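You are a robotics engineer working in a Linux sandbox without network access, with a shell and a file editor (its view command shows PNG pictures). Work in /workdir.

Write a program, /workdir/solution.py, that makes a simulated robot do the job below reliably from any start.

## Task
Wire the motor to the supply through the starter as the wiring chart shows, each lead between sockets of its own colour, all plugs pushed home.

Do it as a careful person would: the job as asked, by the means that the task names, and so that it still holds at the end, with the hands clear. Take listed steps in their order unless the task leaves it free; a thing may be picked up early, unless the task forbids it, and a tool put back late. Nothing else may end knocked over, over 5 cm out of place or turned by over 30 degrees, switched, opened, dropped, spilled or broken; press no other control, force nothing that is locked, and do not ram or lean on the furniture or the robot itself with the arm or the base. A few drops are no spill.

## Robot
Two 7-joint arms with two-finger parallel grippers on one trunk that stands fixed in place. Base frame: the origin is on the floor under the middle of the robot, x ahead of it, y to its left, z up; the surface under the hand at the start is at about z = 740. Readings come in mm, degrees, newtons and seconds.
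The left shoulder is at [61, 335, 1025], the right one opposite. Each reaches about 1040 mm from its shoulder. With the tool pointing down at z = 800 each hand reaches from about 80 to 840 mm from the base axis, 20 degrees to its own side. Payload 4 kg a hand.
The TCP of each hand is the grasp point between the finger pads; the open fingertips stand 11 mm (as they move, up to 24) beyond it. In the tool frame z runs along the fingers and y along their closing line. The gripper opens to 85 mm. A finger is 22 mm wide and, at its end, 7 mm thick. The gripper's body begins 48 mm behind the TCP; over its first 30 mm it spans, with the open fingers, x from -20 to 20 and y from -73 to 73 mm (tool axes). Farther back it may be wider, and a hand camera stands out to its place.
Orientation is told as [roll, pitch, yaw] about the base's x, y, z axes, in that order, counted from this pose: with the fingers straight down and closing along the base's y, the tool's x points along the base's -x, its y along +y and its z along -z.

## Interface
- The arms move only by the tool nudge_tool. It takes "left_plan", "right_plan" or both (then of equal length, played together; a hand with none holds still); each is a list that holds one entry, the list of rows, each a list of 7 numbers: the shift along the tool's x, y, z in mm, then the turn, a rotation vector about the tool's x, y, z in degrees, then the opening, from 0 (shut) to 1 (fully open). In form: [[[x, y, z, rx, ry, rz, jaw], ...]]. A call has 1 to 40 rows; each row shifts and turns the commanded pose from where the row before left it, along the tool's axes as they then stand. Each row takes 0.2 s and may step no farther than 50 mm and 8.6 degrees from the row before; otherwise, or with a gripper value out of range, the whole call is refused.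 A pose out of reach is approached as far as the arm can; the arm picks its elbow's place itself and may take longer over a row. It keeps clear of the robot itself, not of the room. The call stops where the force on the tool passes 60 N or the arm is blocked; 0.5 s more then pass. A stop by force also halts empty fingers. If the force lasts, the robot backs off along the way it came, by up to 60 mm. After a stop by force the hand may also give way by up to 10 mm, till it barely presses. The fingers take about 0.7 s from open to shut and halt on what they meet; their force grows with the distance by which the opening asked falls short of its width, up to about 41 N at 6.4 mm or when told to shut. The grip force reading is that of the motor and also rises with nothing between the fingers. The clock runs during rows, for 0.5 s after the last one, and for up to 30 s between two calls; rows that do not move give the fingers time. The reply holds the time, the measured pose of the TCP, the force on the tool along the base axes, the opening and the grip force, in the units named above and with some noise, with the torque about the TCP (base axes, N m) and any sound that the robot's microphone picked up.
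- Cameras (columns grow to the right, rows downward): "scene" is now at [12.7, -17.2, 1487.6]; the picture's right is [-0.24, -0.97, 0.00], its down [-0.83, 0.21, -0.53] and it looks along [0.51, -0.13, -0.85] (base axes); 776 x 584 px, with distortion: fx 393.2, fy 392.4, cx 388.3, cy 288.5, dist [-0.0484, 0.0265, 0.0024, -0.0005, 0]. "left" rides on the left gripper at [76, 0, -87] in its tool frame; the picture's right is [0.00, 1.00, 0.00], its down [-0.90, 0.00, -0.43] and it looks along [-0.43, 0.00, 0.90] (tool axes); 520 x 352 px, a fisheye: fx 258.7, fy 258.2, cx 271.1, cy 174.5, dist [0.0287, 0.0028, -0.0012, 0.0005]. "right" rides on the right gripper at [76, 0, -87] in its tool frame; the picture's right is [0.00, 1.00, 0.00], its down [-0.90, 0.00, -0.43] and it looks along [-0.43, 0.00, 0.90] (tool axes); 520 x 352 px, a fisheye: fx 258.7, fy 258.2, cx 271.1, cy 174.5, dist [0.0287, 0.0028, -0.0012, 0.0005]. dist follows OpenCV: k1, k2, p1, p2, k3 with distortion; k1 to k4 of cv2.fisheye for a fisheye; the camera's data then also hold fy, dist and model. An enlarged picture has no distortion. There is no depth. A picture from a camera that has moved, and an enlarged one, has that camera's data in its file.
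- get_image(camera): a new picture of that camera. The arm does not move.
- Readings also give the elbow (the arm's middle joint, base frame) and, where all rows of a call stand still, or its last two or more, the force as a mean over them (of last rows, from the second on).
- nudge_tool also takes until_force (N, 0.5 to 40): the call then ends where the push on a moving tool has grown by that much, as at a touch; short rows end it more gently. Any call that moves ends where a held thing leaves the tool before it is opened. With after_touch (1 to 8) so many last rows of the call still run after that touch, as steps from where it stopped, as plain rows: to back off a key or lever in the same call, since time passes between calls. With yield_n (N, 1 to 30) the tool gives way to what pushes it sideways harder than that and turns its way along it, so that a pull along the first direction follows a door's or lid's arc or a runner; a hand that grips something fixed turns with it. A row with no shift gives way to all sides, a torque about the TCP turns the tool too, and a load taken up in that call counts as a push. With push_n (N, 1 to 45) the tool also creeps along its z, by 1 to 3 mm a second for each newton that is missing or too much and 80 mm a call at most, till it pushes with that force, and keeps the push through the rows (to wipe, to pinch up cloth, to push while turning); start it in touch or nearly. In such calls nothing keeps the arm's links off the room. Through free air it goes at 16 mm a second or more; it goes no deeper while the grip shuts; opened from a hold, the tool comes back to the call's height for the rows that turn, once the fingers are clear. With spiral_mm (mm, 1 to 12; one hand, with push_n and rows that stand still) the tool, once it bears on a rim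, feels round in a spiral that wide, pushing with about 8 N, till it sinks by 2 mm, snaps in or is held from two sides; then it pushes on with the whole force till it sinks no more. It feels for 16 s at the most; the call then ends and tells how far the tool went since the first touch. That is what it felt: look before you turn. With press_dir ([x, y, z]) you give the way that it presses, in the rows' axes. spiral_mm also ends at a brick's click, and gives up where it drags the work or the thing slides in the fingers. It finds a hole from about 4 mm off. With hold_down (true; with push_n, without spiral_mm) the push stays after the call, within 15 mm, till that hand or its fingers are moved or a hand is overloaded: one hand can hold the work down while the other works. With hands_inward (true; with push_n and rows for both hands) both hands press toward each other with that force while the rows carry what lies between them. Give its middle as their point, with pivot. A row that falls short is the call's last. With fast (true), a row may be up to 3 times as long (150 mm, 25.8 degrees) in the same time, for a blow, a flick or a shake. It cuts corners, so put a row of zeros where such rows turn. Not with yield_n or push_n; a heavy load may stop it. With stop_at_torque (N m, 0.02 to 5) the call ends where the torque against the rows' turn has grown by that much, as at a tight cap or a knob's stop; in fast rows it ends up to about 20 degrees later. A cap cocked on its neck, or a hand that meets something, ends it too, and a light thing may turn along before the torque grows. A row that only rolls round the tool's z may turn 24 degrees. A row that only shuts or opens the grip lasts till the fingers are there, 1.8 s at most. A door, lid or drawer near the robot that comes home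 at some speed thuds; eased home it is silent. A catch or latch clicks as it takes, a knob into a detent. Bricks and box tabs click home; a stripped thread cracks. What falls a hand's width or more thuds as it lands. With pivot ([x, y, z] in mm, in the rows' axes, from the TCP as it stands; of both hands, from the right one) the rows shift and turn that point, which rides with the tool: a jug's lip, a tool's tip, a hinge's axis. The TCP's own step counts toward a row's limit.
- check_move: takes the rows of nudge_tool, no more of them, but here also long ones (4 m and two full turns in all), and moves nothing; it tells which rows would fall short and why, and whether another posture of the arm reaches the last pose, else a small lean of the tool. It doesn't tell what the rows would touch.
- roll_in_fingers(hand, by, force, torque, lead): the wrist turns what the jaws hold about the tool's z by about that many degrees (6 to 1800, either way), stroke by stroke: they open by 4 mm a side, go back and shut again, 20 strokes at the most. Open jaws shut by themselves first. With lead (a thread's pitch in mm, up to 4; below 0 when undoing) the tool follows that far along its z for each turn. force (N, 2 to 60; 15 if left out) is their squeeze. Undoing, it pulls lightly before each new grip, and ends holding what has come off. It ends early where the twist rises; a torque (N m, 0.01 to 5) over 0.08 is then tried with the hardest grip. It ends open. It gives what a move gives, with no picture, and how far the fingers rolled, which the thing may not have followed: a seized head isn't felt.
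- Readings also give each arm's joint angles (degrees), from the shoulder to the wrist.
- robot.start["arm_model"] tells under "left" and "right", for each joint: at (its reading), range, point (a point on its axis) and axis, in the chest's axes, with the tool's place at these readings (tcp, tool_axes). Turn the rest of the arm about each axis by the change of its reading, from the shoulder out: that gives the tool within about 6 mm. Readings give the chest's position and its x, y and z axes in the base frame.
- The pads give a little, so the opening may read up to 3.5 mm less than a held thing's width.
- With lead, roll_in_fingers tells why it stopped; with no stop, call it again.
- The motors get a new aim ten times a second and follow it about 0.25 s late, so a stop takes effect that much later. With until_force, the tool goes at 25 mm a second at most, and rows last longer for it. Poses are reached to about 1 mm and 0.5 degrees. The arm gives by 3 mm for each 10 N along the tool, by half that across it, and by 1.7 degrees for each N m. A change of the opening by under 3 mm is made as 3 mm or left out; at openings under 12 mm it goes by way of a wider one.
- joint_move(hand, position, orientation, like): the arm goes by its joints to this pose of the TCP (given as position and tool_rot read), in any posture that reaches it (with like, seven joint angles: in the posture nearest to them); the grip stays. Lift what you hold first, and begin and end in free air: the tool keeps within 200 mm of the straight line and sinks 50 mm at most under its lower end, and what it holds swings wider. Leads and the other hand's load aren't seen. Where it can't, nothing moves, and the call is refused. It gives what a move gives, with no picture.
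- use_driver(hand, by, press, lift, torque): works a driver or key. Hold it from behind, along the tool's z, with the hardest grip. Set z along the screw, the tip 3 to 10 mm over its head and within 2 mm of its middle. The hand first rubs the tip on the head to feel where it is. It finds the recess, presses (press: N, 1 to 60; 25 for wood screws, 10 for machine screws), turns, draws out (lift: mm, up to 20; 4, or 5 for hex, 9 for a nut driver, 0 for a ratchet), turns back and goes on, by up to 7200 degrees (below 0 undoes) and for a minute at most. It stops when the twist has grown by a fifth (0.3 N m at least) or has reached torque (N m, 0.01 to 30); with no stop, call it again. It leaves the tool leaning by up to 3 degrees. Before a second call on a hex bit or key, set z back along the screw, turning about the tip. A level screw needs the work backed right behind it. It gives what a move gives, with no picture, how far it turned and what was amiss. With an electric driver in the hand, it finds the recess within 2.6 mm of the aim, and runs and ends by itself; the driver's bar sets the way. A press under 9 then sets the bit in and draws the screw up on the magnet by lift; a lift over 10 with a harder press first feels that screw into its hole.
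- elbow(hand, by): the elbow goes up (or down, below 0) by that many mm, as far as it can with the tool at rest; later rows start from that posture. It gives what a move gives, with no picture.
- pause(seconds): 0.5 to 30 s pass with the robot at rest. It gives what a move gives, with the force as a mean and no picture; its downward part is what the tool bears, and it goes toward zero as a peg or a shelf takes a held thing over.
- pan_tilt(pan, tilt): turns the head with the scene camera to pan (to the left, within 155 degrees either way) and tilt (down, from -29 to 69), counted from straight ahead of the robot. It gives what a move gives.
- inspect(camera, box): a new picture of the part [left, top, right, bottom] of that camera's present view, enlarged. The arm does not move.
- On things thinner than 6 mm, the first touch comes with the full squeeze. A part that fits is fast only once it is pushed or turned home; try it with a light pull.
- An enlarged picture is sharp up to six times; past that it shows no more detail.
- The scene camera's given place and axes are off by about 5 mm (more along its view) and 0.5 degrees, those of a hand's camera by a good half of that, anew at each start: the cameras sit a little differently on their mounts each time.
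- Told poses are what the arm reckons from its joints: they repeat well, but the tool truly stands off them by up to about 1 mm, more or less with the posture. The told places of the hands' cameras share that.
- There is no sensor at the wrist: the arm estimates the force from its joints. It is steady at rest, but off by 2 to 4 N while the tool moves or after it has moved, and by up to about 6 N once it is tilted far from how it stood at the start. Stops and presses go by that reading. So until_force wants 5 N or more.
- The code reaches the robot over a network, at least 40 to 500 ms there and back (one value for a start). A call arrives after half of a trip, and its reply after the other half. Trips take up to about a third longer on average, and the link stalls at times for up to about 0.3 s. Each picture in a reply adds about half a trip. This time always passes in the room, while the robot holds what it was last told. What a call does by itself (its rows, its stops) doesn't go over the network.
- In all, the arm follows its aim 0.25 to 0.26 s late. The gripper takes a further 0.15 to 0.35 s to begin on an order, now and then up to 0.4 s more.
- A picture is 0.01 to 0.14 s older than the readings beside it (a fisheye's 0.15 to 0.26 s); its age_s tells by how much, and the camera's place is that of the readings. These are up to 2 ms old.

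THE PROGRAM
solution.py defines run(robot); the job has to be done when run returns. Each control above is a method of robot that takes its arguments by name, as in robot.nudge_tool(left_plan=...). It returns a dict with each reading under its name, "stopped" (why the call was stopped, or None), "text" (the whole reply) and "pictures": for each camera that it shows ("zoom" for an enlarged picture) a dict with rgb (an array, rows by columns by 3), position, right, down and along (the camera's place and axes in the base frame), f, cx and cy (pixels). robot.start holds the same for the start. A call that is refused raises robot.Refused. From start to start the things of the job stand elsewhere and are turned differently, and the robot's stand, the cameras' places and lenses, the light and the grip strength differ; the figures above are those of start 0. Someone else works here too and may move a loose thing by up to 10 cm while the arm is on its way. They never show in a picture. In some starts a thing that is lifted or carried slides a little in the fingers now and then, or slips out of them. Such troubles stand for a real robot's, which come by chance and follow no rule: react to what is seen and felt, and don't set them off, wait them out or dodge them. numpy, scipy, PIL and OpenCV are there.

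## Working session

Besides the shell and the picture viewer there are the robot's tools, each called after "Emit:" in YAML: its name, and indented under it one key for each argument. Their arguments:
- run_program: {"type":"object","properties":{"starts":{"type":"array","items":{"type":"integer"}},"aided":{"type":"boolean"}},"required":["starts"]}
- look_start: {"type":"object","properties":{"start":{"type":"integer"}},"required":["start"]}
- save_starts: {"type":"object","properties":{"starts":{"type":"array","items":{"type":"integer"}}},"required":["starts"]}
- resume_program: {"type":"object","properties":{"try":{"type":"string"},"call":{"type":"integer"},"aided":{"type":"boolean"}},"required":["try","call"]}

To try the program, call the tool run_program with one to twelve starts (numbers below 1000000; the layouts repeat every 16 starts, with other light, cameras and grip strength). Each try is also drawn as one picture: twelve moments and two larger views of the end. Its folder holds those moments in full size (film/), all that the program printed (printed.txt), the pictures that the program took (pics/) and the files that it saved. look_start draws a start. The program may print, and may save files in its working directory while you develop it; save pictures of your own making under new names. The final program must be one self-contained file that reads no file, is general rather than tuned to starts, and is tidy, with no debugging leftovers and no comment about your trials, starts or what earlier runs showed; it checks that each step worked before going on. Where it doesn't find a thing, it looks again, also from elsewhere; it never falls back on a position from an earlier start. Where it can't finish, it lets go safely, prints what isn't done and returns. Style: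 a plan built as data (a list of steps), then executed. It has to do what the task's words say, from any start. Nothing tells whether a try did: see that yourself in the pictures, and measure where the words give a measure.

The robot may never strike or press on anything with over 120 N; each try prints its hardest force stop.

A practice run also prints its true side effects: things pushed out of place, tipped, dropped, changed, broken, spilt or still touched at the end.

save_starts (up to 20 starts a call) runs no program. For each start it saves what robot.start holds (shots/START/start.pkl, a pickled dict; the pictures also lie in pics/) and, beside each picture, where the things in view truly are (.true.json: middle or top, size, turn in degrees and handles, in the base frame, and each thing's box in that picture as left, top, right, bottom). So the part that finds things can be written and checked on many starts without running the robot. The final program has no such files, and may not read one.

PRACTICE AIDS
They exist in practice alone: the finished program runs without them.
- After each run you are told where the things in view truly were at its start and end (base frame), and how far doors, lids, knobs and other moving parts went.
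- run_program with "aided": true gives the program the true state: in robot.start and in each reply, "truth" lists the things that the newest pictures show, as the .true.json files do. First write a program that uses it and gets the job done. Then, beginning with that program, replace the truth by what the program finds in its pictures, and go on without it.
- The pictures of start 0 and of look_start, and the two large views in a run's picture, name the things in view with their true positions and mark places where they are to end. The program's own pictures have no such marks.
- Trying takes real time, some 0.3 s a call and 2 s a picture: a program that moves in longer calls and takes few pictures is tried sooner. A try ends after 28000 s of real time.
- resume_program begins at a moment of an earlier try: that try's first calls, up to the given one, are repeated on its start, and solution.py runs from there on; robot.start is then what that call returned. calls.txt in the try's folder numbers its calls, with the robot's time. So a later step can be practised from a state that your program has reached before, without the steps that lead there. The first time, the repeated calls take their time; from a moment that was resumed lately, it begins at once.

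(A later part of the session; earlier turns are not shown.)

```bash
cd /workdir && cat src/p4.py src/p5.py; cat dev/log.py dev/build.sh
```

```text
# ------------------------------------------------------------------ the work

FEELING = [(0, 0), (0, 0), (0, 2.5), (0, -2.5), (2.5, 0), (-2.5, 0), (0, 5), (0, -5)]  # (y, z) from a hole's middle


class Wiring:
    """The robot at the bench, with what it knows of the job so far."""

    def __init__(self, robot):
        self.robot = robot
        self.arms = {side: Arm(robot, side) for side in SIDES}
        self.bench, self.head_fix = BASE, np.zeros(6)
        self.overview, self.sightings = None, {}
        self.map = None  # the newest survey
        self.laid = {}  # socket: where the other plug of its lead was set down, and the plugs that lay about before
        self.tried = []  # the grasps begun so far

    # -------------------------------------------------------------- looking

    def rest(self):
        for arm in self.arms.values():
            arm.rest()

    def head_pictures(self):
        """Three enlarged pictures that cover the table, with both hands out of the way."""
        self.rest()
        view = View(self.overview, self.bench, self.head_fix)
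        boxes = [view.box(grid([-345, 230], [y, y - 450], [0])) for y in (330, -90, -510)]
        return [self.robot.inspect(camera='scene', box=box)['pictures']['zoom'] for box in boxes]

    def survey(self):
        self.map = Survey([View(p, self.bench, self.head_fix) for p in self.head_pictures()])
        SHOW(self.map) #dev

    def refine(self):
        self.bench, fixes = adjust(self.bench, self.sightings)
        self.head_fix = fixes['scene']
        for side, arm in self.arms.items():
            arm.bench, arm.fix = self.bench, fixes.get(side, arm.fix)
            arm.resync()

    def find_sockets(self):
        """Finds the row of sockets with the head camera."""
        self.rest()
        for pan, tilt in ((-5, 55), (-20, 50), (12, 50), (-5, 40)):
            self.robot.pan_tilt(pan=pan, tilt=tilt)
            self.overview = self.robot.get_image(camera='scene')['pictures']['scene']
            self.bench = find_row(View(self.overview)) or BASE
            if self.bench is not BASE:
                self.sightings['scene'] = [sight_rings(p, self.bench, self.head_fix, 2000) for p in self.head_pictures()]
                if sum(len(places) for _, places, _ in self.sightings['scene']) >= 12:
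                    return self.refine()
        raise Trouble('the sockets are not to be seen')

    def calibrate(self, side):
        """Looks at the sockets from several sides to learn how a hand's camera sits."""
        arm, seen = self.arms[side], []
        for name, distance in (('N', 225), ('L2', 200)) if side == 'left' else (('2', 225), ('6', 200)):
            for yaw, lean, roll in ((0, 10, 0), (-30, 15, 0), (0, 30, 8), (35, 15, 0), (0, 15, -25)):
                attitude = (yaw * arm.sign, lean, roll * arm.sign)
                sight = tool_axes(attitude) @ (arm.lens.position + distance * arm.lens.axes[2])
                arm.go((nominal(name) - sight, attitude))
                seen.append(sight_rings(arm.picture(), self.bench, arm.fix, 330))
            if sum(len(places) >= 3 for _, places, _ in seen) >= 4:
                break
        else:
            raise Trouble(f'the {side} camera does not see the sockets')
        self.sightings[side] = seen
        arm.rest()
        self.refine()
        NOTE('calib', side, [len(s[1]) for s in seen], self.bench.origin, self.bench.axes[1, 0] * 57.3, arm.fix, self.head_fix) #dev

    def sight(self, arm, name):
        """Measures, just before a socket, how the plug sits in the fingers; returns the socket's mouth."""
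        colour, (middle, axis) = SOCKETS[name][1], arm.held
        picture = arm.picture([arm.tool.outward(middle - 42 * axis), *(nominal(name) + grid([0], [-18, 18], [18])[0, :, 0])])
        view = View(picture, Frame(self.bench.outward(arm.tool.origin), self.bench.axes @ arm.tool.axes), arm.fix)
        tint = tints(view.rgb / white_of(view.rgb))[colour]
        ignore = outline(view, arm.tool.inward(nominal(name) + grid([0], [-11, 11], [-10.5, 30])), tint.shape)
        for sign in (-1, 1):
            ignore |= outline(view, grid([-11, 11], [5.8 * sign, 45 * sign], [-50, FINGER_REACH]), tint.shape)
        *held, mismatch = fit_plug(view, tint, ignore, middle, axis, 5)
        ring = find_ring(View(picture, self.bench, arm.fix), nominal(name), colour, 5)
        NOTE('  sight', name, mismatch, None if ring is None else ring - nominal(name)) #dev
        if mismatch > 0.25 or not -10 < pointing(held, 0)[1][1] < 28 or not -22 < held[0][0] < -1:
            raise Trouble(f'the {colour} plug has slid in the fingers')
        arm.held = held
        return nominal(name) if ring is None else ring

    def gap(self, arm, name):
        """How far the plug in a socket is from home, seen from above; None if there is no plug."""
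        arm.move((seat(name) + [-20, 0, 80], (0, 10, 0)))
        view = View(arm.picture(seat(name) + grid([-55, 20], [-20, 20], [0])), self.bench, arm.fix)
        tint = tints(view.rgb / white_of(view.rgb))[SOCKETS[name][1]]
        ignore = outline(view, nominal(name) + grid([-3, 8], [-16, 16], [-11, 40]), tint.shape)
        middle, _, mismatch = fit_plug(view, tint, ignore, seat(name), X, 0.3)
        gap = (seat(name) - middle)[0]
        NOTE('  gap', name, seat(name) - middle, mismatch) #dev
        return gap if mismatch < 0.25 and -4 < gap < 15 else None

    # -------------------------------------------------------------- taking and laying

    def choose(self, options):
        """The cheapest of the options (cost, grasp, onward route, its arguments) that its arm can follow."""
        def weight(option):
            cost, grasp = option[:2]
            failed = [g for g in self.tried if np.linalg.norm(g.plug.middle - grasp.plug.middle) < 14]
            return cost + sum(30 if g.kind == grasp.kind else 8 for g in failed)

        checked = set()
        for cost, grasp, route, *rest in sorted(options, key=weight):
            kind = (grasp.arm.side, id(grasp.plug), grasp.lean, np.sign(grasp.twist), str(rest))
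            if kind not in checked and len(checked) < 40:
                checked.add(kind)
                if grasp.arm.can_reach([*grasp.approach, grasp.pose, *route(grasp, *rest)]):
                    NOTE('chosen', cost, rest) #dev
                    self.tried.append(grasp)
                    return grasp, *rest
        return None

    def pick(self, grasp):
        """Takes a plug up from the table."""
        arm, plug = grasp.arm, grasp.plug
        NOTE('pick', arm.side, plug.colour, plug.middle, plug.yaw, grasp.along, grasp.twist, grasp.lean, grasp.cost) #dev
        arm.jaw = grasp.opening / 85
        arm.move(*grasp.approach)
        view = View(arm.picture(plug.middle + grid([-55, 55], [-55, 55], [0])), self.bench, arm.fix)
        tint = tints(evened(view.rgb, 91))[plug.colour]
        nearby = grid(range(-10, 11), range(-10, 11), range(-12, 13, 4)).reshape(-1, 3)
        grasp.plug = match_plug(view, tint, plug.colour, nearby + [*plug.middle[:2], plug.yaw])
        NOTE('  seen', grasp.plug.middle - plug.middle, wrap(grasp.plug.yaw - plug.yaw), grasp.plug.likeness) #dev
        if grasp.plug.likeness < 0.65 or abs(wrap(grasp.plug.yaw - plug.yaw)) > 30:
            raise Trouble(f'the {plug.colour} plug is not where it was seen')
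        if grasp.room(self.map.filled) < 0.5:
            raise Trouble(f'there is no room for the fingers at the {plug.colour} plug')
        self.clasp(grasp)
        arm.move(arm.shifted(50 * Z), step=20)

    @staticmethod
    def clasp(grasp):
        """Brings the open fingers down on both sides of a plug and shuts them."""
        arm, (place, attitude), (middle, axis) = grasp.arm, grasp.pose, grasp.held
        attitude[0] = arm.attitude[0] + wrap(attitude[0] - arm.attitude[0])
        arm.move((place + 55 * Z, attitude))
        arm.go((place, attitude), step=5, until_force=14)
        if arm.tool.origin[2] > place[2] + 5:
            raise Trouble('something is in the way of the fingers')
        arm.grip(0)
        if not arm.holding:
            raise Trouble(f'the {grasp.plug.colour} plug was missed')
        arm.held = middle + (arm.aim.origin - arm.tool.origin)[2] * arm.tool.axes[2], axis

    @staticmethod
    def release(arm):
        """Opens the fingers a little and draws them up and away."""
        arm.grip(24)
        arm.resync()
        arm.move(arm.shifted(-45 * arm.tool.axes[:, 2]), step=15)

    def set_down(self, arm, near):
        """Lays the held plug on a bare spot of the table before the sockets."""
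        spots = grid(range(-230, -110, 20), near[1] + np.arange(-60, 61, 20), [0]).reshape(-1, 3)
        spot = min(spots, key=lambda s: self.map.crowding(s, 0, 35, 28) + np.linalg.norm(s - near) / 2000)
        place, attitude = grasp_pose(spot + PLUG_RADIUS * Z, 0, 12)
        arm.go((place + 80 * Z, attitude), step=25)
        arm.go((place + 3 * Z, attitude), step=5, until_force=8)

    def let_go(self):
        """Lays down what is held, and takes both hands up."""
        for arm in self.arms.values():
            if not arm.resting:
                arm.resync()
                if arm.holding:
                    arm.go(arm.shifted(-np.clip(arm.aim.origin[0] + 75, 0, 40) * X), step=8)
                    arm.go(arm.shifted(max(0, 110 - arm.aim.origin[2]) * Z), step=20)
                    self.set_down(arm, arm.aim.origin * Y - 150 * X)
                arm.grip(26)
                arm.go(arm.shifted(max(0, 170 - arm.aim.origin[2]) * Z), step=25)

    # -------------------------------------------------------------- plugging

    def insert(self, arm, name):
        """Feels the held plug into a socket, pushes it home and lets go."""
        arm.move(plugging(arm.held, name)[0], step=30)
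        entered = 0
        for offset in FEELING:
            arm.move(plugging(arm.held, name)[1], step=10)
            mouth = self.sight(arm, name) + (0, *offset)
            arm.move(pointing(arm.held, mouth - 15 * X), pointing(arm.held, mouth - 4 * X), step=12)
            arm.go(pointing(arm.held, mouth + 7 * X), step=1, until_force=7)
            touch = arm.tip
            NOTE('  felt', offset, arm.tip - mouth) #dev
            if touch[0] > 2.5:
                arm.go(pointing(arm.held, mouth + [PLUG_HOME + 11, 0, 1.5]), step=2)
                NOTE('  pushed', arm.tip - mouth) #dev
                deep = arm.tip[0] > touch[0] + 5
                entered += deep
                if 'snap' in arm.reply['text'] or entered == 2:
                    arm.go(pointing(arm.held, mouth + arm.tip[0] * X), step=4)
                    self.release(arm)
                    return self.settle(arm, name)
                if deep:
                    continue
            # The tip met the panel: that tells how far along the line of sight it is.
            ray, (middle, axis) = arm.tip - arm.tool.outward(arm.lens.position), arm.held
            arm.held = middle - ray * touch[0] / ray[0] @ arm.tool.axes, axis
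        raise Trouble(f'the plug does not find socket {name}')

    def settle(self, arm, name):
        """Checks that the plug in a socket is home, and else presses it in from behind."""
        for _ in range(3):
            gap = self.gap(arm, name)
            if gap is None:
                raise Trouble(f'no plug is seen in socket {name}')
            if gap < 2:
                return
            place, attitude = grasp_pose(seat(name) - (gap + 42) * X + 2 * Z, 0, 10)
            arm.grip(22)
            arm.move((place + 50 * Z, attitude), (place, attitude), step=15)
            arm.grip(8.5)
            arm.go(arm.shifted((gap + 32) * X), step=2, until_force=35)
            arm.go((place, attitude), step=6)
            self.release(arm)
        raise Trouble(f'the plug in socket {name} does not go home')

    def plug_hanging(self, grasp, name, spot):
        """Lifts a lead by its held plug, sets the free plug on a spot and puts the held one in a socket."""
        self.laid[name] = spot, self.map.plugs
        for pose in (*lifting(grasp), *landing(grasp.arm, spot)):
            grasp.arm.move(pose, gently=True)
        self.insert(grasp.arm, name)

    def start_lead(self, ends, plugs):
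        """Plugs in one end of the lead of one of these plugs, at best of one that lies before its sockets."""
        options, middle = [], sum(nominal(name)[1] for name in ends) / 2
        ways = [grasp for plug in plugs for grasp in grasps(self.map, plug, self.arms.values())]
        for name, other in (ends, ends[::-1]):
            spots = landing_spots(self.map, self.arms.values(), name, other)[:2]
            for grasp in ways:
                strain = grasp.arm.strain(*plugging(grasp.held, name)[2])
                options += [(grasp.cost + cost + strain + abs(grasp.plug.middle[1] - middle) / 15,
                             grasp, first_end, name, spot) for cost, spot in spots if strain < 12]
        choice = self.choose(options)
        if choice:
            self.pick(choice[0])
            self.plug_hanging(*choice)
        return bool(choice)

    def finish_lead(self, name, other):
        """Plugs in the free end of the lead that is in the other socket."""
        spot, before = self.laid.get(other, (nominal(other), []))

        def doubt(plug):
            unmoved = any(np.linalg.norm(plug.middle - old.middle) < 8 for old in before)
            NOTE('  doubt', plug.middle, np.linalg.norm(plug.middle - spot), unmoved, self.map.joined(plug, other)) #dev
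            return np.linalg.norm(plug.middle - spot) + 200 * unmoved + 200 * (not self.map.joined(plug, other))

        plugs = sorted((p for p in self.map.plugs if p.colour == SOCKETS[name][1] and doubt(p) < 400
                        and np.linalg.norm(p.at(-PLUG_TIP) - seat(other)) < 400), key=doubt)
        ways = grasps(self.map, plugs[0], self.arms.values()) if plugs else []
        choice = self.choose([(g.cost + g.arm.strain(*plugging(g.held, name)[2]), g, second_end, name) for g in ways])
        if choice:
            self.pick(choice[0])
            self.insert(choice[0].arm, name)
        return bool(choice)

    def restart_lead(self, name, other):
        """Draws the plug out of a socket again, to set down its lead's free end anew."""
        plug = Plug(SOCKETS[name][1], seat(name), 0, 1)
        spots = landing_spots(self.map, self.arms.values(), name, other)[:6]
        last = self.laid.get(name, [plug.middle])[0]
        choice = self.choose([(cost + 3 * g.arm.strain(*g.pose) - np.linalg.norm(spot - last) / 8, g, first_end, name, spot)
                              for g in (Grasp(arm, plug, -14) for arm in self.arms.values()) for cost, spot in spots])
        if not choice:
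            raise Trouble(f'the plug in socket {name} is out of reach')
        arm = choice[0].arm
        arm.grip(24)
        arm.move(*choice[0].approach)
        self.clasp(choice[0])
        arm.move(arm.shifted(-STAND_OFF * X), step=4)
        self.plug_hanging(*choice)

    def park(self, plugs, goal=None):
        """Lays the lead of one of these plugs down elsewhere."""
        options = []
        for arm in self.arms.values() if plugs else ():
            places = berths(self.map, arm, goal)[:12:3]
            options += [(grasp.cost + cost + abs(plug.middle[1] - berth[0][1]) / 50, grasp, parking, *berth)
                        for plug in plugs for grasp in grasps(self.map, plug, [arm]) for cost, *berth in places]
        choice = self.choose(options)
        if choice:
            arm = choice[0].arm
            self.pick(choice[0])
            *high, middle, low, over, down = parking(*choice)
            for pose in high:
                arm.move(pose, gently=True)
            arm.move(middle, low, over, step=25)
            arm.go(down, step=5, until_force=10)
            self.release(arm)
        return bool(choice)

    # -------------------------------------------------------------- the steps of the plan

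    def connect(self, *ends):
        """Joins two sockets with a lead, after taking away the leads that it would cover."""
        colour = SOCKETS[ends[0]][1]
        left, right = (nominal(name)[1] for name in ends)
        for attempt in range(14):
            filled, empty = [n for n in ends if n in self.map.filled], [n for n in ends if n not in self.map.filled]
            NOTE('CONNECT', ends, empty) #dev
            if not empty:
                return
            wanted = [p for p in self.map.plugs if p.colour == colour]
            covered = [p for p in self.map.plugs if p.colour != colour and attempt < 7
                       and right - 30 < p.middle[1] < left + 30 and p.middle[0] < 0]
            try:
                if filled:
                    if not self.finish_lead(*empty, *filled):
                        self.restart_lead(*filled, *empty)
                elif not (self.park(covered) or self.start_lead(ends, wanted) or self.park(wanted, (left + right) / 2)):
                    raise Trouble(f'no {colour} lead is seen that can be taken')
            except Trouble as trouble:
                print(f'{ends[0]} to {ends[1]}: {trouble}; looking again')
                NOTE('TROUBLE', trouble) #dev
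                self.let_go()
            self.survey()
        if not self.map.filled.issuperset(ends):
            raise Trouble(f'{ends[0]} and {ends[1]} could not be joined')

    def check(self, name):
        """Makes sure that the plug in a socket is still home."""
        arm = min(self.arms.values(), key=lambda a: a.strain(seat(name) + 60 * Z, (0, 10, 0)) + abs(a.bearing(seat(name))) / 20)
        for other in self.arms.values():
            if other is not arm:
                other.rest()
        self.settle(arm, name)


PLAN = [
    ('find_sockets',), ('calibrate', 'left'), ('calibrate', 'right'), ('survey',),
    *[('connect', *ends) for ends in CHART],
    *[('check', name) for name in SOCKETS],
    ('survey',),
]


def run(robot):
    wiring = Wiring(robot)
    for step, *arguments in PLAN:
        try:
            getattr(wiring, step)(*arguments)
        except (Trouble, robot.Refused) as trouble:
            print(f'Not done: {step} {" ".join(arguments)}: {trouble}')
            NOTE('NOT DONE', step, arguments, trouble) #dev
            wiring.let_go()
            if wiring.map is None:
                return
    wiring.rest()
    empty = [name for name in SOCKETS if name not in wiring.map.filled]
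    print(f'No plug is in: {", ".join(empty)}' if empty else 'All eight leads are plugged in.')


import time as _time, pickle as _pickle
np.set_printoptions(precision=1, suppress=True, linewidth=250)
_log = open('log.txt', 'w'); _n = [0]
def NOTE(*what):
    print(*[round(float(w), 2) if isinstance(w, (float, np.floating)) else w for w in what], file=_log, flush=True)
def LOG(arm, *what):
    r = arm.reply
    NOTE('  t%.1f' % r['time'], arm.side[0], *[w for w in what if w is not None], arm.tool.origin, arm.attitude, 'e', arm.tool.origin - arm.aim.origin, 'F', arm.force, 'w', arm.reading('width'), arm.reading('grip_force'), 'j', arm.reading('joint angles').round().astype(int), *[l for l in r['text'].split('\n') if not l.startswith(('left_','right_','time','chest','head','left joints','right joints'))])
def SAVE(name, im):
    _n[0] += 1; cv2.imwrite('%03d_%s.jpg' % (_n[0], name), im[..., ::-1]); NOTE('saved', _n[0], name)
def SHOW(sv, scale=.6):
    im=(sv.rgb*200).clip(0,255).astype(np.uint8)
    for p in sv.plugs:
        a,b=[tuple(int(v) for v in sv.view.project(p.at(k))) for k in (30,55)]
        cv2.arrowedLine(im,a,b,(255,0,255),2,tipLength=.3)
    SAVE('map', cv2.resize(im,None,fx=scale,fy=scale,interpolation=cv2.INTER_AREA))
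    NOTE('survey', {k: v for k, v in sv.shares.items() if v > .2}, len(sv.plugs), '; '.join('%s %d %d %d %.2f' % (p.colour[:3], *p.middle[:2], p.yaw, p.likeness) for p in sv.plugs))
def DRAWN(rgb, image, ignore):
    im = rgb.copy(); im[ignore] = im[ignore] * .6 + 60
    cs, _ = cv2.findContours(np.uint8(image > .5), cv2.RETR_LIST, cv2.CHAIN_APPROX_NONE)
    cv2.drawContours(im, cs, -1, (255, 0, 255), 1); SAVE('held', im)
def SNAP(w, name='snap', truth=None):
    v = View(w.overview, w.bench, w.head_fix)
    r = w.robot.inspect(camera='scene', box=v.box(grid([-345, 100], [330, -930], [0, 120])))
    SAVE(name, r['pictures']['zoom']['rgb'])
def TRUTH(w, colour):
    r = w.robot.get_image(camera='scene')
    return [(w.bench.inward(t['centre']), t['yaw'] + 90, t.get('tilt')) for t in r.get('truth') or [] if t['name'] == colour + ' plug']
def DUMP(view, *rest):
    _pickle.dump((view.__dict__, np.float16(rest[0]), *rest[1:]), open('fit%03d.pkl' % (_n[0] + 1), 'wb'))
#!/bin/bash
cd /workdir; cat src/p*.py dev/log.py $1 > solution.py; python3 -m py_compile solution.py
```

```bash
cd /workdir && cat tmp/t8.py; echo ------; cat tmp/t9.py; echo -----; cat tmp/t10.py; echo ----; cat dev/off.py; echo ---; cat dev/ins.py; ls runs; ls runs/018_* | head -60
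```

```text
exec(open('dev/off.py').read())
def loadfit(f):
    d,tint,ignore,m,a,ps=pickle.load(open(f,'rb')); v=View.__new__(View); v.__dict__=d
    return v,tint.astype(np.float32),ignore,m,a,ps
if __name__=='__main__':
  ims=[]
  for f in ['0/fit024','0/fit011','0/fit067','13/fit017','2/fit047','2/fit060']:
    v,t,ig,m,a,ps=loadfit('runs/018_start%s.pkl'%f)
    ims+= [v.rgb[:470,190:330],np.uint8(t*255)[:470,190:330]]
  tile(ims,12)
------
exec(open('tmp/t8.py').read().split("if __name__")[0])
ims=[]
for f in ['0/fit004','0/fit024','0/fit036','0/fit045','0/fit015','0/fit060','0/fit067','13/fit017','13/fit003','2/fit060']:
    v,t,ig,m,a,ps=loadfit('runs/018_start%s.pkl'%f)
    pts=m+np.arange(40,-50,-.15)[:,None,None]*a+np.arange(-11,11,.15)[None,:,None]*Y
    im=v.sample(v.rgb,pts).copy()
    mod=np.zeros(t.shape,np.uint8)
    for p in plug_pieces(m,a): mod|=outline(v,p,t.shape)
    cs,_=cv2.findContours(v.sample(mod*255,pts)//128,cv2.RETR_LIST,cv2.CHAIN_APPROX_NONE); cv2.drawContours(im,cs,-1,(255,0,255),1)
    ims.append(im)
tile(ims,10)
-----
exec(open('dev/off.py').read())
import re
def calib(d):
    out={}
    for l in open(d+'/log.txt'):
        if l.startswith('calib'):
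            b=re.findall(r'\[([^\]]*)\]',l); out[l.split()[1]]=np.array(b[2].split(),float); o=np.array(b[1].split(),float); yaw=float(l.split(']')[2].split()[0])
    return Frame(o,turn(Z,yaw)),out
def find_hole(view, near, reach=4.0):
    step=0.15; half=6.5
    span=np.arange(-reach-half,reach+half+step/2,step)
    points=near+grid([0],span,span)[0]
    patch=view.sample(view.rgb,points).astype(np.float32).min(-1)
    offsets=np.arange(-half,half+step/2,step); radius=np.linalg.norm(grid(offsets,offsets),axis=-1).astype(np.float32)
    best=None
    for R in RS:
        k=(1-(radius-R)**2/.2)*np.exp(-(radius-R)**2/.4); k=np.where(k>0,k/k[k>0].sum(),-k/k[k<0].sum())
        sc=cv2.matchTemplate(patch/np.percentile(patch,90),k,cv2.TM_CCORR); i,j=np.unravel_index(sc.argmax(),sc.shape)
        if best is None or sc.max()>best[0]: best=(sc.max(),R,points[i+len(offsets)//2,j+len(offsets)//2])
    return best
RS=np.arange(4,5.4,.1)
ims=[]
for s in (0,2,7,13):
    d=f'runs/018_start{s}'; bench,fx=calib(d); res=[]
    for f in sorted(glob.glob(d+'/pics/*zoom.json')):
        j=json.load(open(f)); p=bench.inward(j['position'])
        if not(-200<p[0]<-150 and 105<p[2]<160): continue
        P=load(f[:-5]); name=min(SOCKETS,key=lambda n:abs(nominal(n)[1]-p[1]))
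        if abs(nominal(name)[1]-p[1])>5: continue
        side=min(fx,key=lambda k:0) if False else ('left' if SOCKETS[name][0]<5 else 'right')
        if SOCKETS[name][0] in (4,6,7,11) or name in [r[0] for r in res]: continue
        v=View(P,bench,fx[side]); r=find_ring(v,nominal(name),SOCKETS[name][1],5); sc,R,h=find_hole(v,nominal(name))
        res.append((name,None if r is None else (r-nominal(name))[1:].round(1).tolist(),(h-nominal(name))[1:].round(1).tolist(),round(float(sc),2),round(float(R),1)))
        if len(ims)<(s>0)*6+(s>2)*6+(s>7)*6+6:
            im=v.sample(v.rgb,nominal(name)+grid([0],np.arange(14,-14,-.15),np.arange(14,-14,-.15))[0].transpose(1,0,2)).copy(); im[93,::4]=255; im[::4,93]=255; ims.append(im)
    print(s,bench.origin,res)
tile(ims,8)
----
import sys,glob,json,pickle,time
import numpy as np
from PIL import Image
np.set_printoptions(precision=1, suppress=True, linewidth=160)
for f in sorted(glob.glob('/workdir/src/p*.py')): exec(compile(open(f).read(),f,'exec'),globals())
def load(path):
    path=path.replace('.png','')
    d=json.load(open(path+'.json')); d={k:(np.array(v,float) if isinstance(v,list) else v) for k,v in d.items()}
    d['rgb']=np.array(Image.open(path+'.png').convert('RGB')); return d
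def runs16():
    return [f'runs/{"011" if s<8 else "012"}_start{s}' for s in range(16)]
def tile(ims,cols,out='tmp/a.png'):
    h=max(i.shape[0] for i in ims); w=max(i.shape[1] for i in ims); rows=(len(ims)+cols-1)//cols
    M=np.zeros((h*rows,w*cols,3),np.uint8)
    for k,i in enumerate(ims):
        if i.ndim==2: i=np.dstack([i]*3)
        M[(k//cols)*h:(k//cols)*h+i.shape[0],(k%cols)*w:(k%cols)*w+i.shape[1]]=i
    Image.fromarray(M).save(out)
def draw(sv,scale=.5,extra=None):
    im=(sv.rgb*200).clip(0,255).astype(np.uint8)
    im[sv.hidden|~sv.table]=im[sv.hidden|~sv.table]*.6
    for p in sv.plugs:
        a,b=[tuple(int(v) for v in sv.view.project(p.at(k))) for k in (-25,45)]
        cv2.arrowedLine(im,a,b,(255,0,255),2,tipLength=.15); cv2.putText(im,'%d'%(p.likeness*100),(b[0]-14,b[1]-4),0,.7,(0,0,0),2)
    return cv2.resize(im,None,fx=scale,fy=scale,interpolation=cv2.INTER_AREA)
---
import sys,re
for d in sys.argv[1:]:
    print('==',d); line=''
    for l in open(d+'/log.txt'):
        l=re.sub(r' +',' ',l.strip()).replace('[ ','[').replace(' ]',']')
        if l.startswith('pick'):
            if line: print(line)
            w=l.split(); line='%s %s a%s t%s l%s:'%(w[1][0],w[2][:3],*[x.replace('.0','') for x in w[-4:-1]])
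        elif l.startswith('saved') and 'held' in l: n=l.split()[1]
        elif l.startswith('fit'): fit=l[5:-1].split()
        elif l.startswith('sight'): w=l.split(); line+=' |%s#%s f(%s,%s) m%s r%s'%(w[1],n,fit[0],fit[2],w[2],w[-1].strip(']'))
        elif l.startswith('felt'): line+=' T'+l.split('[')[1].split()[0]
        elif l.startswith('pushed'): line+=' P'+l.split('[')[1].split()[0]
        elif 'snap' in l and l.startswith('t'): line+=' snap'
        elif l.startswith('gap'): w=l.split(); line+=' G%s#%s:%s m%s'%(w[1],n,w[2].strip('['),w[-1])
        elif l.startswith('TROUBLE'): line+=' !!'+l[8:][-18:]
    print(line)
002_start0
003_start0
004_start0
005_start0
006_start0
007_start0
008_start0
009_start0
010_start0
011_start0
011_start1
011_start2
011_start3
011_start4
011_start5
011_start6
011_start7
012_start10
012_start11
012_start12
012_start13
012_start14
012_start15
012_start8
012_start9
013_start0
014_start0
014_start13
014_start14
014_start9
015_start0
015_start13
015_start14
015_start9
016_start0
016_start14
017_start0
017_start13
017_start2
017_start7
018_start0
018_start13
018_start2
018_start7
runs/018_start0:
001_map.jpg
002_map.jpg
003_map.jpg
004_held.jpg
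005_held.jpg
006_map.jpg
007_held.jpg
008_held.jpg
009_map.jpg
010_held.jpg
011_held.jpg
012_held.jpg
013_held.jpg
014_map.jpg
015_held.jpg
016_held.jpg
017_map.jpg
018_map.jpg
019_held.jpg
020_map.jpg
021_held.jpg
022_held.jpg
023_map.jpg
024_held.jpg
025_held.jpg
026_held.jpg
027_held.jpg
028_map.jpg
029_map.jpg
030_held.jpg
031_held.jpg
032_map.jpg
033_held.jpg
034_held.jpg
035_map.jpg
036_held.jpg
037_held.jpg
038_map.jpg
039_held.jpg
040_held.jpg
041_map.jpg
042_held.jpg
043_held.jpg
044_map.jpg
045_held.jpg
046_held.jpg
047_map.jpg
048_held.jpg
049_held.jpg
050_held.jpg
051_held.jpg
052_held.jpg
053_held.jpg
054_held.jpg
055_held.jpg
056_map.jpg
057_held.jpg
058_held.jpg
059_map.jpg
```

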